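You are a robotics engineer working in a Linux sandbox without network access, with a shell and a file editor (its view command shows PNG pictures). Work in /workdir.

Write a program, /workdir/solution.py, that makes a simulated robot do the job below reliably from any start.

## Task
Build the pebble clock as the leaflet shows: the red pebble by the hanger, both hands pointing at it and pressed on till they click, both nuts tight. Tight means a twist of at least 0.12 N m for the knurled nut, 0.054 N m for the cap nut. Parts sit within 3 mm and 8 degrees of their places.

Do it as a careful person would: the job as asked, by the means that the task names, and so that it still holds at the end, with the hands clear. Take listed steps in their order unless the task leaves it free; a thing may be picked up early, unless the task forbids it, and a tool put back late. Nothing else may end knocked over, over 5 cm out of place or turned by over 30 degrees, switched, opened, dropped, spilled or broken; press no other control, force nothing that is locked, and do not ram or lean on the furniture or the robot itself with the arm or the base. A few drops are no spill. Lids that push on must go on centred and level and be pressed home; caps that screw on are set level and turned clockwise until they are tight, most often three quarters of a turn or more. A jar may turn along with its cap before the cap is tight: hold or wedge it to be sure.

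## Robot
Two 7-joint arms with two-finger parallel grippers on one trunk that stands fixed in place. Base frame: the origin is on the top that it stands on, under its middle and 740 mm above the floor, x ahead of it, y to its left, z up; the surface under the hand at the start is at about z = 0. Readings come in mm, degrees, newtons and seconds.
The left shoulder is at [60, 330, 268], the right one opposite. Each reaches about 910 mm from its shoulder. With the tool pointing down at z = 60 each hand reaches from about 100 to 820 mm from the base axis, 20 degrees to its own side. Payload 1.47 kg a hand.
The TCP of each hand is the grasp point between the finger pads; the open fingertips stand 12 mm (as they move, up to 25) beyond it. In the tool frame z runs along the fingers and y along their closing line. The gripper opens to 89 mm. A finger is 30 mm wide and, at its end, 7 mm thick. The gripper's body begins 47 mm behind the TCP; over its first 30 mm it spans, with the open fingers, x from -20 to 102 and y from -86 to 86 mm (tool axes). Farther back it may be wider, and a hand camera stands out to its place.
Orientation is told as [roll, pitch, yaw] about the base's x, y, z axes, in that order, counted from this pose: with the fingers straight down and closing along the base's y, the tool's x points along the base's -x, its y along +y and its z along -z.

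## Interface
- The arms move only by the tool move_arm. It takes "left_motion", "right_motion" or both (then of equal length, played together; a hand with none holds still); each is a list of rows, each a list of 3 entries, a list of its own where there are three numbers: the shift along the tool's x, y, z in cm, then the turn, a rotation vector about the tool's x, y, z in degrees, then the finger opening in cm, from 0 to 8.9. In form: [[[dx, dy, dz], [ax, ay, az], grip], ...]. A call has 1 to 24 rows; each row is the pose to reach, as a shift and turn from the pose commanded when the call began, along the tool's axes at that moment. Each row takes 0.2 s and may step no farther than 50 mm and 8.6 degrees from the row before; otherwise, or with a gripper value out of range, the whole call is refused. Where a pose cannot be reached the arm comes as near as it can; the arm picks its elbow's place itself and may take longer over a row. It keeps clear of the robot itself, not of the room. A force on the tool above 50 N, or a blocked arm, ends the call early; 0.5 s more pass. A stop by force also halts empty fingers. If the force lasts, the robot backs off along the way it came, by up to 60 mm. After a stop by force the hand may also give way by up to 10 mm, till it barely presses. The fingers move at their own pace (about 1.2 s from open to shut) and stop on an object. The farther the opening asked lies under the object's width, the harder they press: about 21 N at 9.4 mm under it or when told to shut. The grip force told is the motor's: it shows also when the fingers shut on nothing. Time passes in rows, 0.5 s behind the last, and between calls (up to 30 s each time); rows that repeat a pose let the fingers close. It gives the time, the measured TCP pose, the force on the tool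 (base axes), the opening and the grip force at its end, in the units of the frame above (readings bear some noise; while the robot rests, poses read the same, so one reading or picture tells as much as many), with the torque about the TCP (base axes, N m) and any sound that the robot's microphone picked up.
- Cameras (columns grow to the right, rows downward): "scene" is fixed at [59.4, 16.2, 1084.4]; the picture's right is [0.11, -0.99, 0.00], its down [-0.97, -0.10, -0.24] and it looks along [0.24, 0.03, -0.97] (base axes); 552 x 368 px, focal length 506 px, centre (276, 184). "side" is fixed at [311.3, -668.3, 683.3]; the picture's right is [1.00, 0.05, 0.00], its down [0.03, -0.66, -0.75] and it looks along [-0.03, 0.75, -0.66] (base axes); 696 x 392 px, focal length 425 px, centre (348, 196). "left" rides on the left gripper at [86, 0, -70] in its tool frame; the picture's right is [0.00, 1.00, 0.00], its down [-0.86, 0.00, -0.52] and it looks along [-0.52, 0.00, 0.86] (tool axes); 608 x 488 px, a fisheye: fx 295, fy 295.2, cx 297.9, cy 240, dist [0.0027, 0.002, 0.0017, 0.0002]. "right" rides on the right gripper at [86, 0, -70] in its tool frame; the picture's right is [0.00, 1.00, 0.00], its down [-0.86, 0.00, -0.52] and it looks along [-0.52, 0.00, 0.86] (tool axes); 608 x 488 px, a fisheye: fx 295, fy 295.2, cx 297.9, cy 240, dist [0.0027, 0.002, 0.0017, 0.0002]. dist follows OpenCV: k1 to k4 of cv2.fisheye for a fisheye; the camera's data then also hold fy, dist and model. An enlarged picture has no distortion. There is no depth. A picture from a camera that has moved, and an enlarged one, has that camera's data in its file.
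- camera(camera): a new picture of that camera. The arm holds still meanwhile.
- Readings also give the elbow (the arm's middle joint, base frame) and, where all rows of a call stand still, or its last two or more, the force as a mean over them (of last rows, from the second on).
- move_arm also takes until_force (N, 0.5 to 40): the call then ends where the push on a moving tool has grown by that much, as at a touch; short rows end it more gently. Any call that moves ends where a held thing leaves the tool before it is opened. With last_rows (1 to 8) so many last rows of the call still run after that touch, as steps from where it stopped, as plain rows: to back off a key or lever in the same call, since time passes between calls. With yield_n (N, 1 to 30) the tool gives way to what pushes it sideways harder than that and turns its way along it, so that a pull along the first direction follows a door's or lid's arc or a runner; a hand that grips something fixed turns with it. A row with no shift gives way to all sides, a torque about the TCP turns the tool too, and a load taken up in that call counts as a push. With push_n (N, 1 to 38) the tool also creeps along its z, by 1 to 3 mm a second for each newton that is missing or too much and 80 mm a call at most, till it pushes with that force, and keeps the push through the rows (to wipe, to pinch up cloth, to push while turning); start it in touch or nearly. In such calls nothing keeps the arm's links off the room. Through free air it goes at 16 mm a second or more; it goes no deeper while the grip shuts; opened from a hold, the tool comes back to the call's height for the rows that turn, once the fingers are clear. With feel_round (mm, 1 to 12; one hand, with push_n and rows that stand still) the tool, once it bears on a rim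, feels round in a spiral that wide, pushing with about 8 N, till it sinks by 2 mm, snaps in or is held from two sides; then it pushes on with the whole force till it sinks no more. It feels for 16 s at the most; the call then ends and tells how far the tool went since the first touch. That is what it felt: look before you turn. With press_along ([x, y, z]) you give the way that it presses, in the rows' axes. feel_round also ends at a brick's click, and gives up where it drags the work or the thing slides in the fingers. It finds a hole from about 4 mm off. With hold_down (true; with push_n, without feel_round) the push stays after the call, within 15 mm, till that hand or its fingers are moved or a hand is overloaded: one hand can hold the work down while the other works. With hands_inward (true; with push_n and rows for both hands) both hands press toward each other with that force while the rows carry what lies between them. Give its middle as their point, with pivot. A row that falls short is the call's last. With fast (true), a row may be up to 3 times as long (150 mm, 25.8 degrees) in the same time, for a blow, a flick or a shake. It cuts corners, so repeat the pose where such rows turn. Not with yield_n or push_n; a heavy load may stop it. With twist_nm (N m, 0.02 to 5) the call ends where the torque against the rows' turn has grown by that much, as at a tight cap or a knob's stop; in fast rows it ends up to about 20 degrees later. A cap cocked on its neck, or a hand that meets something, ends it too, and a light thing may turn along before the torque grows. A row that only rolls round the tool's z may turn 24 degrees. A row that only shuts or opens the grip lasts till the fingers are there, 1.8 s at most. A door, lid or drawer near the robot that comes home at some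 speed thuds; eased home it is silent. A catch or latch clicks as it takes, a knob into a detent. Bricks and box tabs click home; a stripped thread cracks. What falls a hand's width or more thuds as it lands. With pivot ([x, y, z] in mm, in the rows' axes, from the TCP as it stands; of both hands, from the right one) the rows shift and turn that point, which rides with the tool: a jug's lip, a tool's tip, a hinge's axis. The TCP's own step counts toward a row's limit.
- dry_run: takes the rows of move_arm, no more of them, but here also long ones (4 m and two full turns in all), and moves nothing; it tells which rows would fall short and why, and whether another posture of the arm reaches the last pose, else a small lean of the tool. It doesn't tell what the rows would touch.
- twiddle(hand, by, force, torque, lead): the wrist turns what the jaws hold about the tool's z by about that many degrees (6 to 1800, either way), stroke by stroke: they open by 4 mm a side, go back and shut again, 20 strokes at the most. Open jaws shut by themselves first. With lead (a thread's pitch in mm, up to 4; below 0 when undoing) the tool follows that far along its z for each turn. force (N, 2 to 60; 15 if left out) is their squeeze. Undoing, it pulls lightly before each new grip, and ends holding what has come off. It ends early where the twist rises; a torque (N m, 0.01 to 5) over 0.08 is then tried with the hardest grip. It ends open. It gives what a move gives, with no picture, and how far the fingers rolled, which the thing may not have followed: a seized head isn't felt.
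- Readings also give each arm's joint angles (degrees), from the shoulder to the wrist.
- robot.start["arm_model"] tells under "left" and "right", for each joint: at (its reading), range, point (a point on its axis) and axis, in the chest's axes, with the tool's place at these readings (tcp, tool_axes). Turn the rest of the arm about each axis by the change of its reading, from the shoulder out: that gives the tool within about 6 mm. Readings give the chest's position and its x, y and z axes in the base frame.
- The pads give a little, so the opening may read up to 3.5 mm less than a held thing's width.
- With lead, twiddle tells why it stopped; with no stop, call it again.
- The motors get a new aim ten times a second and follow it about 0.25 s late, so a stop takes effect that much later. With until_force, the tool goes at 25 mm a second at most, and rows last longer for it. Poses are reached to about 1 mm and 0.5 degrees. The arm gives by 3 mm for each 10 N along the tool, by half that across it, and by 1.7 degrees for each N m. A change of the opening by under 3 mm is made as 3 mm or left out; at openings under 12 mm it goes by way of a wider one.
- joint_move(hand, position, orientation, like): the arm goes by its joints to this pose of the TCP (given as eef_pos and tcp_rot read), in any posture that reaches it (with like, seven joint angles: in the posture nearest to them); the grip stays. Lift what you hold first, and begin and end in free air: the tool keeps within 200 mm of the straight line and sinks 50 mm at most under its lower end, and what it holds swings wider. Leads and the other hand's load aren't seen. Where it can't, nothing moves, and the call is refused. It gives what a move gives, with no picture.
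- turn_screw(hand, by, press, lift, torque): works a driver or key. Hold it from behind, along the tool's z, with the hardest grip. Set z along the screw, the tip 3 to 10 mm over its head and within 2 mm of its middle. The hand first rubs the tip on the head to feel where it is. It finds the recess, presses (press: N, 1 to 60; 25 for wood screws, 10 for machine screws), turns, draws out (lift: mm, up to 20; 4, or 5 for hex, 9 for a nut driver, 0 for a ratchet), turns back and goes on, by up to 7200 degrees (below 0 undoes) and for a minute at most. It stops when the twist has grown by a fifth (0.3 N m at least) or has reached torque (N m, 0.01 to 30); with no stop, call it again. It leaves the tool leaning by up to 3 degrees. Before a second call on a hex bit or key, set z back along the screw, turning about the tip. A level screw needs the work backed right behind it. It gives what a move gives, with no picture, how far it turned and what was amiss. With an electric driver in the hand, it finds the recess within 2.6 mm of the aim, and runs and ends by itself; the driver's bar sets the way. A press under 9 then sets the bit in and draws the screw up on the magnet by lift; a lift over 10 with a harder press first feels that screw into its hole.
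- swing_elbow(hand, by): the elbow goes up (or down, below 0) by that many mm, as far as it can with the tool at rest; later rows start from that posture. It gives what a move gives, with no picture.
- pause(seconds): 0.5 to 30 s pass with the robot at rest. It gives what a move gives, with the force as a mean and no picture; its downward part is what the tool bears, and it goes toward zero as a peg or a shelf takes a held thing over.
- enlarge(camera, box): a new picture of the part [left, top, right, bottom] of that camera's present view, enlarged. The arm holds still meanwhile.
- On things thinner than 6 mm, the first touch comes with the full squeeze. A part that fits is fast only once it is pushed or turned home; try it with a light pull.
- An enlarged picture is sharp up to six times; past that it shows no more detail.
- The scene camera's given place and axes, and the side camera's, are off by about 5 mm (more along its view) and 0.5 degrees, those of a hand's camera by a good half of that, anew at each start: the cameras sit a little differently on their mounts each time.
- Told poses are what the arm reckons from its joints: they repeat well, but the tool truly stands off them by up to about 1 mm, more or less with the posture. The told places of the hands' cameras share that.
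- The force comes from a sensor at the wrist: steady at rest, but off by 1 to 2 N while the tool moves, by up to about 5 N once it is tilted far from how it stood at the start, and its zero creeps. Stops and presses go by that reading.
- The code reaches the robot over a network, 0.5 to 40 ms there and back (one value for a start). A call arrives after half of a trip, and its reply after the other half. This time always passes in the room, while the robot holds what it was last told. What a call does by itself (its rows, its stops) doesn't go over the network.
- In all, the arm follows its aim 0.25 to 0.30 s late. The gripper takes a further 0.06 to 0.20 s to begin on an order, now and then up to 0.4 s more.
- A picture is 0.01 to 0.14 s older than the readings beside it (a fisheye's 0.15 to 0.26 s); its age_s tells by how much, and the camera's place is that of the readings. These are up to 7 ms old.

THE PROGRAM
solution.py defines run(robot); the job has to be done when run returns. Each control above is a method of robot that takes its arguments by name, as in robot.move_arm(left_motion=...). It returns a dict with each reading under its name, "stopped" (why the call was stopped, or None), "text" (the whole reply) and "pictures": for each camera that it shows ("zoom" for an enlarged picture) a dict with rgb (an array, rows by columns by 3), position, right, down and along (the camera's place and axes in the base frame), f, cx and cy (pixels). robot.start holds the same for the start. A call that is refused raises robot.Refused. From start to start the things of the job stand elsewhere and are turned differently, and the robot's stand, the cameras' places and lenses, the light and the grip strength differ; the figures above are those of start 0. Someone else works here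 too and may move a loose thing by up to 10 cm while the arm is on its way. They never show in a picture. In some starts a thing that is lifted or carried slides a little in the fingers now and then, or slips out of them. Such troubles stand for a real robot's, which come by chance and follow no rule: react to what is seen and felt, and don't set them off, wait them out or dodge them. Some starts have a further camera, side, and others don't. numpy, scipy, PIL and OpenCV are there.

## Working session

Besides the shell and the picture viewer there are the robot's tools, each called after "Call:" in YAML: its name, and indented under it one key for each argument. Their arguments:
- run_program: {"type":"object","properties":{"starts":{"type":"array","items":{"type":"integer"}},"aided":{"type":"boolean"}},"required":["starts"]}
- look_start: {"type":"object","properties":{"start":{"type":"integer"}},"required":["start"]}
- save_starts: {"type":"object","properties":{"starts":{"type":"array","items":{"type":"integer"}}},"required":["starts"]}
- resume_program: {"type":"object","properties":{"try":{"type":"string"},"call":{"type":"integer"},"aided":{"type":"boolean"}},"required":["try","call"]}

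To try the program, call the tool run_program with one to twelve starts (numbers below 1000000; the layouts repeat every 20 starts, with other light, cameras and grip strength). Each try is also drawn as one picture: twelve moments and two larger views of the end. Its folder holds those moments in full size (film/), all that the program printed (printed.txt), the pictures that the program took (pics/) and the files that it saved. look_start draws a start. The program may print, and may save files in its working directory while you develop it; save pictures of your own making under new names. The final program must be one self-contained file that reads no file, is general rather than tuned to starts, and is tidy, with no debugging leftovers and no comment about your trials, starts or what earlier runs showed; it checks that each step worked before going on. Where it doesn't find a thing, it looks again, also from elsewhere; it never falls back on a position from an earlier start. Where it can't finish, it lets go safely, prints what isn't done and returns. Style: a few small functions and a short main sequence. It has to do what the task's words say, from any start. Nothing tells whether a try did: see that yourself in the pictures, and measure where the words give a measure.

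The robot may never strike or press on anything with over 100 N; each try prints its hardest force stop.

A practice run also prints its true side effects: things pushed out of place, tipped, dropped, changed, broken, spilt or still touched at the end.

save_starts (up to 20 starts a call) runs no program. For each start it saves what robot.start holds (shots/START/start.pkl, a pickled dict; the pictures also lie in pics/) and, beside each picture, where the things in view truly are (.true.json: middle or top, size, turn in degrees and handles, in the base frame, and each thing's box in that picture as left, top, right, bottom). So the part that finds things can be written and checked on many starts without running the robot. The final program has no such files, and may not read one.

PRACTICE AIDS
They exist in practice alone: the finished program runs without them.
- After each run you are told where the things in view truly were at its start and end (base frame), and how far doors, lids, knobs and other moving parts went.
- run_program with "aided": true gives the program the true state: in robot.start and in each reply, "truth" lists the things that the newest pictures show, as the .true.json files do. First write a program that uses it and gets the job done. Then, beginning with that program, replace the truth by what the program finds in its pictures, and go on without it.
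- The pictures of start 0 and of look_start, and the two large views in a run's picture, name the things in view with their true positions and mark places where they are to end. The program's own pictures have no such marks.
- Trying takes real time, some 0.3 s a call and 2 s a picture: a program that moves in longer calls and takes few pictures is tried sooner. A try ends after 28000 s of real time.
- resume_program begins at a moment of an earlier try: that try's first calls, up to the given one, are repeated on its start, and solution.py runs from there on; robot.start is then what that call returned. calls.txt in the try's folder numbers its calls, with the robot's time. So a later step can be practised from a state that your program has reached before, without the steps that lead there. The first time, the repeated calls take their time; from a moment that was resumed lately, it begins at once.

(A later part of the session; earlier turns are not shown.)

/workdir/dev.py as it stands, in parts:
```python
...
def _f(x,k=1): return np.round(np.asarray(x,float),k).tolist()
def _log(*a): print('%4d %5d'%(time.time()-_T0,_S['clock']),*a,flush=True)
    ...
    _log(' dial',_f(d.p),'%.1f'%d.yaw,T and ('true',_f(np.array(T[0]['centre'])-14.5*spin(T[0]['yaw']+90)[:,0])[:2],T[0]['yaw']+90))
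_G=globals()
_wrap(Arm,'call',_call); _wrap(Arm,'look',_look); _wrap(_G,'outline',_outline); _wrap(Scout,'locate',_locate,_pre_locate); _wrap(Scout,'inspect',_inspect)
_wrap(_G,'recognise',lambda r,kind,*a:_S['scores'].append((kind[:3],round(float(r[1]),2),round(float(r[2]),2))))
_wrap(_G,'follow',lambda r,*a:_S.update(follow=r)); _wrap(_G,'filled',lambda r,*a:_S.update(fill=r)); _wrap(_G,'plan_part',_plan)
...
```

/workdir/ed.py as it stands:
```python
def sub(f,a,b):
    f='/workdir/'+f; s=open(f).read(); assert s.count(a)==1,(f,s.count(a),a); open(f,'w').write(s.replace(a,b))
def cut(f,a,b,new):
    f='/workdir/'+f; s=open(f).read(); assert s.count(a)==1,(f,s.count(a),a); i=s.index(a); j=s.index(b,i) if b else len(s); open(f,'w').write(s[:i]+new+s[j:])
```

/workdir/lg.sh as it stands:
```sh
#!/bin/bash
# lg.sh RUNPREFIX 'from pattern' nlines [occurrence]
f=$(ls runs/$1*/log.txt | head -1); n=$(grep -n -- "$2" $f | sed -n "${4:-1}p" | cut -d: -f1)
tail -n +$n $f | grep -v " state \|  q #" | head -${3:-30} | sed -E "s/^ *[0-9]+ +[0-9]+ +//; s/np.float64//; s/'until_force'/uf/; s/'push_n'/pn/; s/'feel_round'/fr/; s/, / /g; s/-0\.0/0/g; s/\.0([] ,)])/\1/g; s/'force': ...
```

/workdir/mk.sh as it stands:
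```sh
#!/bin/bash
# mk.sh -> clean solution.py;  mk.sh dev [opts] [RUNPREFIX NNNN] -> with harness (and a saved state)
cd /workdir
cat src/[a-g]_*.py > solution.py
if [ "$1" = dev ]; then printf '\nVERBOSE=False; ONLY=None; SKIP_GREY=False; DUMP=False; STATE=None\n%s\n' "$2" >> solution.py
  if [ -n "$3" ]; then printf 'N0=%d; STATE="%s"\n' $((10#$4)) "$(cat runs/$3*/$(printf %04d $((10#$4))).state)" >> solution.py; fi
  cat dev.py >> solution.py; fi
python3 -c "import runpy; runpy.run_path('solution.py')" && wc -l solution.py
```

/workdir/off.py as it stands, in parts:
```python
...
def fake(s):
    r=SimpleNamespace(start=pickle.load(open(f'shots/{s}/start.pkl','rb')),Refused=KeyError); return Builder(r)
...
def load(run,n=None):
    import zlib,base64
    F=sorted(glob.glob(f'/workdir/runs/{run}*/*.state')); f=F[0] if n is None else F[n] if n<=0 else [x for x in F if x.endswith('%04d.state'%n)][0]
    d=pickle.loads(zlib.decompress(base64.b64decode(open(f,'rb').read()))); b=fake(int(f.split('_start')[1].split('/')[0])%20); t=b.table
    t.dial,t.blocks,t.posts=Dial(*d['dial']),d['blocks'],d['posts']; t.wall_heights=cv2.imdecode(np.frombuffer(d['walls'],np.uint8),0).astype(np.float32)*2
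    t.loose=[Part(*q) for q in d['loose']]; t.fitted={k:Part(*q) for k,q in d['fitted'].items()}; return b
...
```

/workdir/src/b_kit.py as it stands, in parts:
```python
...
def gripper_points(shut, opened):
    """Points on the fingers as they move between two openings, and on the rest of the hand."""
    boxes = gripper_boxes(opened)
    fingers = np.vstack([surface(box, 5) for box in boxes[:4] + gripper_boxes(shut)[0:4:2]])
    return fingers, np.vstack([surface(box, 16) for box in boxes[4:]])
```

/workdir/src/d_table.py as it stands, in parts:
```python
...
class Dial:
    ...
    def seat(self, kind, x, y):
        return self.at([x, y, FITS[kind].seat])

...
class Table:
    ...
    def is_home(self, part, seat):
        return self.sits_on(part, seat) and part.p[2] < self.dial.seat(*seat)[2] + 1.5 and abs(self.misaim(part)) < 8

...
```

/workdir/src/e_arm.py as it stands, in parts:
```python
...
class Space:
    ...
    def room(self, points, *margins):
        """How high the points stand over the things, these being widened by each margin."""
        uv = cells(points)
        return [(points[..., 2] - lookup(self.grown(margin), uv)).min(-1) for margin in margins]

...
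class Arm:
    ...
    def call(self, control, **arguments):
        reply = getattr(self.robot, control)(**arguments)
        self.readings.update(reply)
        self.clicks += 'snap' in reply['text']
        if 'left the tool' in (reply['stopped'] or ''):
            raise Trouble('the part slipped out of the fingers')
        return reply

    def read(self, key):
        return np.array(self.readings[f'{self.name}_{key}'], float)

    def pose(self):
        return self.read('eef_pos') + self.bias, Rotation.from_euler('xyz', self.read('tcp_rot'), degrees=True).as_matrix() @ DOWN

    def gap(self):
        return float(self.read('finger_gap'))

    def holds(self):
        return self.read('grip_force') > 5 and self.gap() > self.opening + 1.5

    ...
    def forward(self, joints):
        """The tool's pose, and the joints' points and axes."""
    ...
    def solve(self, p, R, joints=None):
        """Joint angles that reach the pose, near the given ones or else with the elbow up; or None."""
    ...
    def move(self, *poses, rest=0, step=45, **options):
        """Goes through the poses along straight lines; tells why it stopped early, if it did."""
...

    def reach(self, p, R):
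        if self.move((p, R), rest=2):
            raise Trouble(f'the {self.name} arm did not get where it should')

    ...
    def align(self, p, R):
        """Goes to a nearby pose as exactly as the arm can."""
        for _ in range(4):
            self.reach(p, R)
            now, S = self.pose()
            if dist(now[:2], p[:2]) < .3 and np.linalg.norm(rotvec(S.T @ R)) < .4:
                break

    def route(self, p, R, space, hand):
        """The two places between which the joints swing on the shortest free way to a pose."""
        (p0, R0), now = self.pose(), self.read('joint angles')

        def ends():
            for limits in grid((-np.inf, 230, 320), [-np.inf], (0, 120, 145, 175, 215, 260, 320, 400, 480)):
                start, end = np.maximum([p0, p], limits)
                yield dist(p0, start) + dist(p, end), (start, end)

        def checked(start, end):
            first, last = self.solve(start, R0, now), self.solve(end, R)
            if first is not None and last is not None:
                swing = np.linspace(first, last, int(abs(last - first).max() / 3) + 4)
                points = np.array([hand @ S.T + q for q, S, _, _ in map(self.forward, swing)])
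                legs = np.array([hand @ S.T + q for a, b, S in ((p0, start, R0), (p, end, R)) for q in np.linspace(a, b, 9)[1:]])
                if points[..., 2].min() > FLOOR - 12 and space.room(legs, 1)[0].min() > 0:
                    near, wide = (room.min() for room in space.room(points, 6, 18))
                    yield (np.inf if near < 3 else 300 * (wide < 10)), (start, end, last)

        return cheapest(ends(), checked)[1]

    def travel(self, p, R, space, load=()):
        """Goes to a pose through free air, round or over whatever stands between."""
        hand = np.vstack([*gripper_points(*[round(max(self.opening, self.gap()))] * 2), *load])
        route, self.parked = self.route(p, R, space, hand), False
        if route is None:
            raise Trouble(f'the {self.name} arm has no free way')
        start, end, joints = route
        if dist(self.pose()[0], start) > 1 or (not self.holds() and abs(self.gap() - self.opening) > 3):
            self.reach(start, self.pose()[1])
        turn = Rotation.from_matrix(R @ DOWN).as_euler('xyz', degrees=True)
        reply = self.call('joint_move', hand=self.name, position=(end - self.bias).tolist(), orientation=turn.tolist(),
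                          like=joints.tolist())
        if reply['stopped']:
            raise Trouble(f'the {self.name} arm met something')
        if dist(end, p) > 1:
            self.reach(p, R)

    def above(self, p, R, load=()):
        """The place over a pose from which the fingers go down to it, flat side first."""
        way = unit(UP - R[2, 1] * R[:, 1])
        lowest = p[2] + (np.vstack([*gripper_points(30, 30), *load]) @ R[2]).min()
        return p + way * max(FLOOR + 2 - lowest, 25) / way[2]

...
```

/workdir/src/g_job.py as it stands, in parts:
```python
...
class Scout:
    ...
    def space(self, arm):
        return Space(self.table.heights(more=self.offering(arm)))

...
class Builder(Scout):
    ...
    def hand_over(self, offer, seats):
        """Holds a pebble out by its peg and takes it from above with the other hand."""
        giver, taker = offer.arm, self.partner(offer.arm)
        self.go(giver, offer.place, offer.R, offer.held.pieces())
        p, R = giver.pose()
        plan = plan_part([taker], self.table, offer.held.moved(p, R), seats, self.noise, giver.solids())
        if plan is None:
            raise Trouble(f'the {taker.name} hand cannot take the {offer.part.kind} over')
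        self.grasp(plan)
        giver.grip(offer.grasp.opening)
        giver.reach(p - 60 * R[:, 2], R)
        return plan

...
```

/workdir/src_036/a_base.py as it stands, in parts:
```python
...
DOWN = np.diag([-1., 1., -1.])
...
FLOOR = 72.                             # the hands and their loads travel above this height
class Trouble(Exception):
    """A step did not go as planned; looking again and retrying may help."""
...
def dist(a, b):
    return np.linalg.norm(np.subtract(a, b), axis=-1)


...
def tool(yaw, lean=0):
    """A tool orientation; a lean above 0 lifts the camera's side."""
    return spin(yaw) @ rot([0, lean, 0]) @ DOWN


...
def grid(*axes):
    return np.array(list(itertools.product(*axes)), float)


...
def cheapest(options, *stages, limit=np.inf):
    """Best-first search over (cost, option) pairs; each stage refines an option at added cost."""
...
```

```bash
cd /workdir; grep -v " state " runs/038_start15/log.txt | grep -B6 -A2 "no free way" | cut -c1-150; W=175 ./lg.sh 038_start15 'PLAN red' 100; python3 -c "
import pickle
for s in range(20):
    d=pickle.load(open(f'shots/{s}/start.pkl','rb')); print(s,[round(x) for x in d['left_eef_pos']],[round(x) for x in d['right_eef_pos']],end=' | ')"
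```

```text
 371   574    #260 r 5 {'push_n': 1} [301.7, 50.0, 83.1] [-2.0, -28.0, 26.0] F [0.4, -0.1, -0.1] g14.0/18 [z58.0 t2 y-88.0]
 371   575    #261 r 1 {} [301.7, 50.0, 83.1] [-2.0, -28.0, 26.0] F [0.7, 0.2, -0.4] g24.6/0 [z57.0 t0 y-87.0]
 373   577  dial [303.8, 49.0, 0.0] 1.4 ('true', [302.5, 49.5], 2.0)
 373   577  inspect #264 minute [303.8, 49.0, 57.3] t0 h1 n 26 sc 0.86 fill 1.00 OK ('d', [0.0, -0.1, 0.2], [0.0, 0.0, 1.0]) | true d[2.2, 0.0, 0.5] t
 373   577 FITTED minute [303.9, 48.9, 57.5] t0 h3 4
 377   577 PLAN cap nu [285.2, -278.0, 17.8] t0 h-147 l yaw -263 lean 0 roll -0 off 0.0 depth 1.2 w 13.8 hold 1.4 -> [0.0, 0.0] [304.0, 49.0, 90.0] ya
Looking again: the left arm has no free way
 403   616 strays 29 loose 4 fitted 4
 407   616 PLAN cap nu [285.2, -278.0, 17.8] t0 h-147 r yaw -38 lean 0 roll 0 off 0.0 depth 1.2 w 13.8 hold 1.4 -> [0.0, 0.0] [303.0, 49.0, 90.0] yaw 
PLAN red pe [261.3 -125 10.4] t173 h-20 l yaw -186 lean 46 roll 2 off -21.2 depth -9.5 w 6 hold 3 -> None [299 43 174] yaw -105 tip 89 t52 short 0 cost [inf 40 56.6] 8.3s
inspect #161 red pe [261.3 -125 10.4] t173 h-20 n 46 sc 0.91 fill 0.89 OK ('d' [-0.6 1.2 0] [0 0 0]) | true d[0.1 -0.6 0.9] t173 y41.0
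#166 l 3 {uf: 4} [251.2 -121.4 49.2] [3 46 176] F [1.6 1.4 -0.2] g14.8/0 
#167 l 1 {} [250.1 -120.5 49.4] [3 46 176] F [1.7 1.5 -0.1] g5.9/20 
#168 l 3 {uf: 6} [250.9 -118.5 122.6] [3 46 177] F [1.8 1.2 -0.4] g5.9/20 
PLAN red pe [290.4 10.8 194.7] t52 h-105 r yaw -105 lean 38 roll 0 off 7 depth 5.4 w 25.8 hold 3.7 -> [68 0] [369 50 64] yaw -135 tip 14 t0 short 0 cost [26.6] 3.6s
inspect #174 red pe [290.4 10.8 194.7] t52 h-105 n 66 sc 0.91 fill 0.99 OK ('d' [1.6 -1.4 0.1] [0 0 -3]) | true d[1.1 -1.2 -0.1] t53 y-165.0
#179 r 2 {uf: 4} [287.4 -8.2 204.9] [0 38 -106] F [0.3 0.1 0] g34.3/0 
#180 r 1 {} [286.9 -8 205.1] [0 38 -105] F [-1.2 0.6 0.2] g25.0/17 
#181 l 1 {} [298.9 44.5 174.3] [0 -89 -106] F [0 1.2 -0.6] g14.8/0 
dial [303.7 50 0] 1.4 ('true' [302.5 49.5] 2)
inspect #188 red pe [371.8 52.3 92.8] t3 h178 n 50 sc 0.88 fill 0.98 OK ('d' [1.6 0.6 0] [0 4 -5]) | true d[1.7 0.2 1.8] t2 y179.0
#192 r 13 {uf: 2.5} [369.1 49.6 65.7] [-1 -18 -135] F [0.2 0.3 0.6] g25.0/17  STOP13 touch
#193 r 5 {pn: 10} [369.7 50 65.8] [-1 -18 -135] F [-1.4 -1.1 7.9] g25.0/20 
#194 r 5 {pn: 1} [369.3 49.7 65.9] [-1 -18 -135] F [1 -0.3 2.4] g25.0/20 
#195 r 1 {} [369 49.6 65.5] [-1 -18 -135] F [-0.1 0.3 -0.1] g35.1/0 
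dial [303 49.1 0] 1.4 ('true' [302.5 50.5] 2)
inspect #198 red pe [371 50.7 43] t0 h-178 n 88 sc 0.91 fill 0.99 OK ('d' [0.7 0.1 0.9] [-1 -1 -2]) | true d[1.7 -1.3 1.3] t0 y179.0
FITTED red pe [371.6 50.8 43.9] t1 h180 2
PLAN hour h [172.6 -102 5.4] t0 h-153 r yaw -131 lean -10 roll -0 off 12.5 depth 2 w 14.9 hold 2 -> [0 0] [311 52 72] yaw 24 tip 10 t0 short 0 cost [37.3] 3.4s
inspect #201 hour h [172.6 -102 5.4] t0 h-153 n 106 sc 0.78 fill 0.95 OK ('d' [-0.3 -1 -0.1] [0 0 0]) | true d[0.6 -1.9 0.2] t0 y116.0
#206 r 3 {uf: 4} [167 -109.6 30] [0 -10 -131] F [0.3 0.5 -0.3] g24.6/0 [z5 t0 y116]
#207 r 1 {} [167.1 -109.6 30] [0 -10 -131] F [0.2 0.5 0] g14.0/18 [z5 t0 y115]
#208 r 3 {uf: 6} [166.3 -109.7 103.1] [0 -10 -131] F [0.2 0.5 -0.5] g14.0/18 [z78 t0 y115]
dial [303.2 49.3 0] 1.6 ('true' [302.5 50.5] 2)
inspect #213 hour h [302.5 48.6 77.8] t0 h1 n 25 sc 0.48 fill 0.94 NO ('d' [0.7 -0.2 0] [0 0 -1]) | true d[0.3 0.8 0.7] t0 y-90.0
#215 r 8 {uf: 2} [309.1 57.6 96.4] [0 -10 24] F [0.1 0.3 0.1] g14.0/18 [z71 t0 y-90] STOP6 touch
gauge [-0.7 -0.3 0.7]
#218 r 22 {uf: 2.5} [311 53.4 81.3] [0 -10 24] F [1 0.8 -0.6] g14.0/18 [z56 t0 y-90] STOP19 touch
#219 r 5 {pn: 4} [310.9 53.5 74.9] [0 -10 24] F [1.3 2.6 0.6] g14.0/18 [z50 t0 y-90]
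#220 r 3 {uf: 2.5} [310.6 53.5 74.1] [0 -10 24] F [0.9 1 0.8] g14.0/17 [z49 t0 y-90] STOP3 touch
inspect #221 hour h [303 50.1 49.4] t0 h2 n 5 sc 0.00 fill -1.00 NO ('d' [0 0 0] [0 0 0]) | true d[0.4 0.6 0.4] t0 y-90.0
#222 r 5 {pn: 12} [311.3 54.5 73.5] [0 -10 24] F [-1.2 -3.1 12.1] g14.0/18 [z48 t0 y-89]
#223 r 5 {pn: 16} [311.4 54.6 72.5] [0 -10 24] F [-1.8 -4.5 15.2] g14.0/18 [z48 t1 y-88]
#224 r 5 {pn: 20} [311.1 54.2 71.4] [0 -10 24] F [-2.9 -6.8 20.1] g14.0/18 [z47 t1 y-88] heard: snap
#225 r 5 {pn: 1} [311.1 54.1 71.5] [0 -10 24] F [1.8 2.3 1.5] g14.0/18 [z47 t1 y-88]
#226 r 1 {} [310.8 52.8 70.1] [0 -10 24] F [0.6 0.2 -0.5] g24.6/0 [z48 t0 y-88]
dial [303 49.6 0] 1.6 ('true' [302.5 50.5] 2)
inspect #229 hour h [303 49.6 47.5] t0 h2 n 42 sc 0.69 fill 0.93 OK ('d' [0 0 1.1] [0 0 -1]) | true d[0.5 -1 0.6] t0 y-88.0
FITTED hour h [303.1 49.7 48.6] t0 h1 3
PLAN minute [199.6 -385 6] t10 h79 r yaw -259 lean -35 roll -3 off 12.5 depth 2 w 14.9 hold 2 -> [0 0] [305 50 83] yaw 24 tip 25 t0 short 0 cost [59.5] 4.3s
inspect #233 minute [199.6 -385 6] t10 h79 n 119 sc 0.80 fill 0.98 OK ('d' [-0.8 0.9 0] [-1 0 1]) | true d[0.1 -0.4 -0.4] t10 y-10.0
#237 r 3 {uf: 4} [197.6 -386.9 31.9] [-4 -35 103] F [0 0.4 -0.2] g24.6/0 [z10 t10 y-10]
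#238 r 1 {} [197.5 -386.9 31.8] [-4 -35 103] F [0.1 0.2 -0.2] g14.0/18 [z10 t10 y-10]
#239 r 3 {uf: 6} [195 -387.9 105.8] [-4 -35 103] F [0.2 0.4 -0.4] g14.0/19 [z84 t10 y-10]
dial [303.6 49.9 0] 1.4 ('true' [302.5 50.5] 2)
inspect #244 minute [303.4 49 81.7] t1 h2 n 17 sc 0.72 fill 0.98 OK ('d' [-1.8 -0.2 0] [0 1 2]) | true d[1.3 -0.3 0.4] t2 y-88.0
#249 r 9 {uf: 2} [301 55.5 97.1] [-2 -27 26] F [0.9 0.2 -0.1] g14.0/18 [z72 t2 y-87] STOP6 touch
gauge [-1.8 -0.8 0.9]
#255 r 16 {uf: 2.5} [301.7 50.1 97.1] [-2 -27 26] F [1.1 0.7 -0.2] g14.0/18 [z72 t2 y-87] STOP5 touch
#256 r 5 {pn: 4} [302 50.4 94.3] [-2 -27 26] F [2.3 2.5 0] g14.0/18 [z69 t2 y-87]
#257 r 10 {uf: 2.5} [302.1 50.7 93.1] [-2 -27 26] F [1.4 1.2 -0.7] g14.0/18 [z68 t2 y-87] STOP3 touch
#258 r 5 {pn: 8 fr: 2.5} [301.8 50 83.2] [-2 -28 26] F [1.7 1.5 -0.9] g14.0/18 [z58 t2 y-87] the right : [-0.3 -0.6 -1.1] heard: snap STOP5 it sank and bears again or is held 
#259 r 2 {uf: 2.5} [301.7 49.9 83.2] [-2 -28 26] F [0.3 1.7 -2.3] g14.0/19 [z58 t2 y-88]
#260 r 5 {pn: 1} [301.7 50 83.1] [-2 -28 26] F [0.4 -0.1 -0.1] g14.0/18 [z58 t2 y-88]
#261 r 1 {} [301.7 50 83.1] [-2 -28 26] F [0.7 0.2 -0.4] g24.6/0 [z57 t0 y-87]
dial [303.8 49 0] 1.4 ('true' [302.5 49.5] 2)
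inspect #264 minute [303.8 49 57.3] t0 h1 n 26 sc 0.86 fill 1.00 OK ('d' [0 -0.1 0.2] [0 0 1]) | true d[2.2 0 0.5] t0 y-87.0
FITTED minute [303.9 48.9 57.5] t0 h3 4
PLAN cap nu [285.2 -278 17.8] t0 h-147 l yaw -263 lean 0 roll -0 off 0 depth 1.2 w 13.8 hold 1.4 -> [0 0] [304 49 90] yaw -263 tip 0 t0 short 0 cost [49.5] 3.6s
Looking again: the left arm has no free way
strays 29 loose 4 fitted 4
PLAN cap nu [285.2 -278 17.8] t0 h-147 r yaw -38 lean 0 roll 0 off 0 depth 1.2 w 13.8 hold 1.4 -> [0 0] [303 49 90] yaw -38 tip 0 t0 short 0 cost [52.9] 3.7s
inspect #291 cap nu [285.2 -278 17.8] t0 h-147 n 56 sc 0.58 fill 0.96 OK ('d' [1 0.7 0] [0 0 0]) | true none
#295 r 3 {uf: 4} [286.1 -277.8 41.7] [0 0 -38] F [0 0.7 -0.3] g22.6/0 
#296 r 1 {} [286 -277.9 41.6] [0 0 -38] F [0.1 0.6 -0.4] g14.8/21 
#297 r 3 {uf: 6} [286.3 -277.5 103] [0 0 -38] F [0 0.5 -0.7] g14.8/21 
dial [303.5 48.5 0] 1.3 ('true' [302.5 49.5] 2)
inspect #300 cap nu [303 49.8 90.8] t1 h-147 n 26 sc 0.73 fill 1.00 OK ('d' [-1.2 0 0] [0 0 0]) | true none
#305 r 9 {uf: 2} [306.1 52.7 94.2] [0 0 -38] F [0.1 0.8 0.1] g14.8/21  STOP7 touch
gauge [0.4 -0.4 -0.8]
#311 r 8 {uf: 2.5} [303.4 48.5 93.9] [0 0 -38] F [-1.1 -1.2 0.9] g14.8/21  STOP4 touch
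#312 r 5 {pn: 4} [303.4 48.6 93.9] [0 0 -38] F [-2.4 -3.4 3.3] g14.8/21 
#313 r 0 {'by': 540} [301.5 49.9 92.6] [0 0 141] F [-0.3 0.4 -0.2] g23.8/0  fingers rolled: 540 strokes: 4
#315 r 0 {'by': 540} [301.8 49.2 89] [0 0 142] F [-0.1 0.5 -0.3] g23.0/0  fingers rolled: 540 strokes: 4
#320 r 0 {'by': 540} [302.3 49.3 88.4] [0 0 141] F [0.2 0.6 -0.5] g22.2/0  fingers rolled: 540 strokes: 4
#322 r 0 {'by': 540} [301.9 49.4 89.8] [0 0 -158] F [-0.3 0.4 -0.2] g22.2/0  fingers rolled: 504 strokes: 5 stopped: the twist at the wrist rose to the torque asked for
dial [302.9 48.6 0] 1.6 ('true' [301.5 49.5] 2)
inspect #326 cap nu [302.9 48.6 66.5] t0 h0 n 40 sc 0.67 fill 0.93 OK ('d' [0.1 0 1.2] [1 0 0]) | true d[-14.1 -1.4 19.7] t0 y-88.0
FITTED cap nu [302.9 48.6 67.7] t1 h1 5
Not done: grey pebble grey pebble black pebble grey pebble grey pebble black pebble grey pebble grey pebble black pebble grey pebble grey pebble
end
0 [364, 527, 367] [463, -9, 265] | 1 [186, 710, 278] [386, 66, 340] | 2 [357, 532, 332] [462, 22, 352] | 3 [337, 460, 366] [463, -2, 264] | 4 [439, 495, 292] [390, 35, 360] | 5 [413, 490, 285] [462, 35, 277] | 6 [338, 316, 362] [462, 8, 268] | 7 [390, 453, 289] [462, 10, 343] | 8 [336, 318, 354] [463, 13, 364] | 9 [458, 448, 296] [462, 16, 352] | 10 [334, 460, 366] [539, 8, 273] | 11 [429, 476, 257] [530, -11, 286] | 12 [348, 307, 352] [549, -18, 271] | 13 [189, 709, 264] [461, 38, 271] | 14 [371, 384, 303] [462, -21, 285] | 15 [400, 500, 300] [462, 17, 330] | 16 [435, 399, 268] [462, 17, 365] | 17 [386, 520, 351] [388, 57, 331] | 18 [396, 381, 310] [387, -56, 324] | 19 [347, 539, 363] [462, 25, 322] | 
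```

```bash
cd /workdir && python3 - <<'E'
from ed import *
f='src/e_arm.py'
cut(f,"    def route(self","    def above(",'''    def route(self, p, R, space, hand):
        """The shortest free way to a pose: up and inwards, a swing of the joints, then outwards and down."""
        (p0, R0), now, then = self.pose(), self.read('joint angles'), self.solve(p, R)

        def ways():
            for share, height in grid((0, .25, .5, 1), (0, 120, 145, 175, 215, 260, 320, 400, 480)):
                over = np.maximum([p0, p], [-np.inf, -np.inf, height])
                inner = over + share * ([310, 260 * self.side, 0] - over) * [1, 1, 0]
                yield (dist([p0, p], over) + dist(over, inner)).sum(), (over, inner)

        def checked(over, inner):
            first, last = self.solve(inner[0], R0, now), self.solve(inner[1], R, then)
            if first is None or last is None or self.solve(over[0], R0, now) is None or self.solve(over[1], R, then) is None:
                return
            poses = [self.forward(joints)[:2] for joints in np.linspace(first, last, int(abs(last - first).max() / 3) + 4)]
            poses += [(q, S) for a, b, S in zip(over, inner, (R0, R)) for q in np.linspace(a, b, int(dist(a, b) / 15))]
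            points = np.vstack([hand @ S.T + q for q, S in poses])
            near, wide = space.room(points, 6, 18)
            if near > 3 and points[:, 2].min() > FLOOR - 12:
                yield 300 * (wide < 10), (over, inner, last)

        return None if then is None else cheapest(ways(), checked)[1]

    def travel(self, p, R, space, load=()):
        """Goes to a pose through free air, round or over whatever stands between."""
        hand = np.vstack([*gripper_points(*[round(max(self.opening, self.gap()))] * 2), *load])
        route, (p0, R0), self.parked = self.route(p, R, space, hand), self.pose(), False
        if route is None:
            raise Trouble(f'the {self.name} arm has no free way')
        over, inner, joints = route
        if dist(p0, inner[0]) > 1 or (not self.holds() and abs(self.gap() - self.opening) > 3):
            self.reach((over[0], R0), (inner[0], R0))
        turn = Rotation.from_matrix(R @ DOWN).as_euler('xyz', degrees=True)
        if self.call('joint_move', hand=self.name, position=(inner[1] - self.bias).tolist(), orientation=turn.tolist(),
                     like=joints.tolist())['stopped']:
            raise Trouble(f'the {self.name} arm met something')
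        if dist(p, inner[1]) > 1:
            self.reach((over[1], R), (p, R))

''')
sub(f,"""    def reach(self, p, R):
        if self.move((p, R), rest=2):""","""    def reach(self, *poses):
        if self.move(*poses, rest=2):""")
sub(f,"            self.reach(p, R)\n","            self.reach((p, R))\n")
sub('src/g_job.py',"giver.reach(p - 60 * R[:, 2], R)","giver.reach((p - 60 * R[:, 2], R))")
sub('src/d_table.py',"self.dial.seat(*seat)[2] + 1.5 and","self.dial.seat(*seat)[2] + 2 and")
sub('dev.py',"_G=globals()\n","_G=globals()\n_wrap(Arm,'route',lambda r,arm,p,R,*a:(r is None or dist(r[0],r[1]).max()>1) and _log('   route',arm.name[0],_f(arm.pose()[0],0),_f(p,0),r and _f(r[1],0)))\n")
E
./mk.sh dev; cat > t17.py <<'E'
from off import *
for s in range(20):
    b=fake(s); out=[]
    for arm in b.arms:
        r=arm.route(np.array([250,620*arm.side,300.]),tool(-135+45*arm.side),b.space(arm),np.vstack(gripper_points(89,89))); out.append(r and r[1].round().astype(int).tolist())
    if s<3 or None in out: print(s,out)
b=load('038_start15',-1); L=b.arms[0]
L.readings.update({'left_eef_pos':[250,620,300],'left_tcp_rot':[0,0,-90],'left_joint angles':L.solve(np.array([250,620,300.]),tool(-90))})
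t=time.time(); print(L.route(np.array([285,-278,100.]),tool(-263),b.space(L),np.vstack(gripper_points(23,23))),time.time()-t)
E
python3 t17.py
```

```text
1641 solution.py
0 [[[364, 527, 367], [250, 620, 320]], [[463, -9, 320], [250, -620, 320]]]
1 [[[186, 710, 320], [250, 620, 320]], [[386, 66, 340], [250, -620, 320]]]
2 [[[357, 532, 332], [250, 620, 320]], [[462, 22, 352], [250, -620, 320]]]
(array([[ 250.,  620.,  320.],
       [ 285., -278.,  320.]]), array([[ 250.,  620.,  320.],
       [ 285., -278.,  320.]]), array([ 6.96918223e+01,  4.57391770e+01,  5.19449276e-04,  3.49999398e+01,
       -8.80813365e-03,  9.92375997e+01, -1.33027429e+01])) 0.22062063217163086
```

```bash
cd /workdir && python3 - <<'E'
from ed import *
f='src/e_arm.py'
cut(f,"            first, last = self.solve(inner[0]","            poses = [","""            postures = [self.solve(q[0], R0, now) for q in (over, inner)] + [self.solve(q[1], R, then) for q in (over, inner)]
            if any(joints is None or joints[3] < 25 for joints in postures):
                return
            first, last = postures[1::2]
""")
E
./mk.sh dev; python3 t17.py | tail -2
```

```text
1642 solution.py
       [ 285., -278.,  320.]]), array([ 6.96918223e+01,  4.57391770e+01,  5.19449276e-04,  3.49999398e+01,
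       -8.80813365e-03,  9.92375997e+01, -1.33027429e+01])) 0.2801322937011719
```

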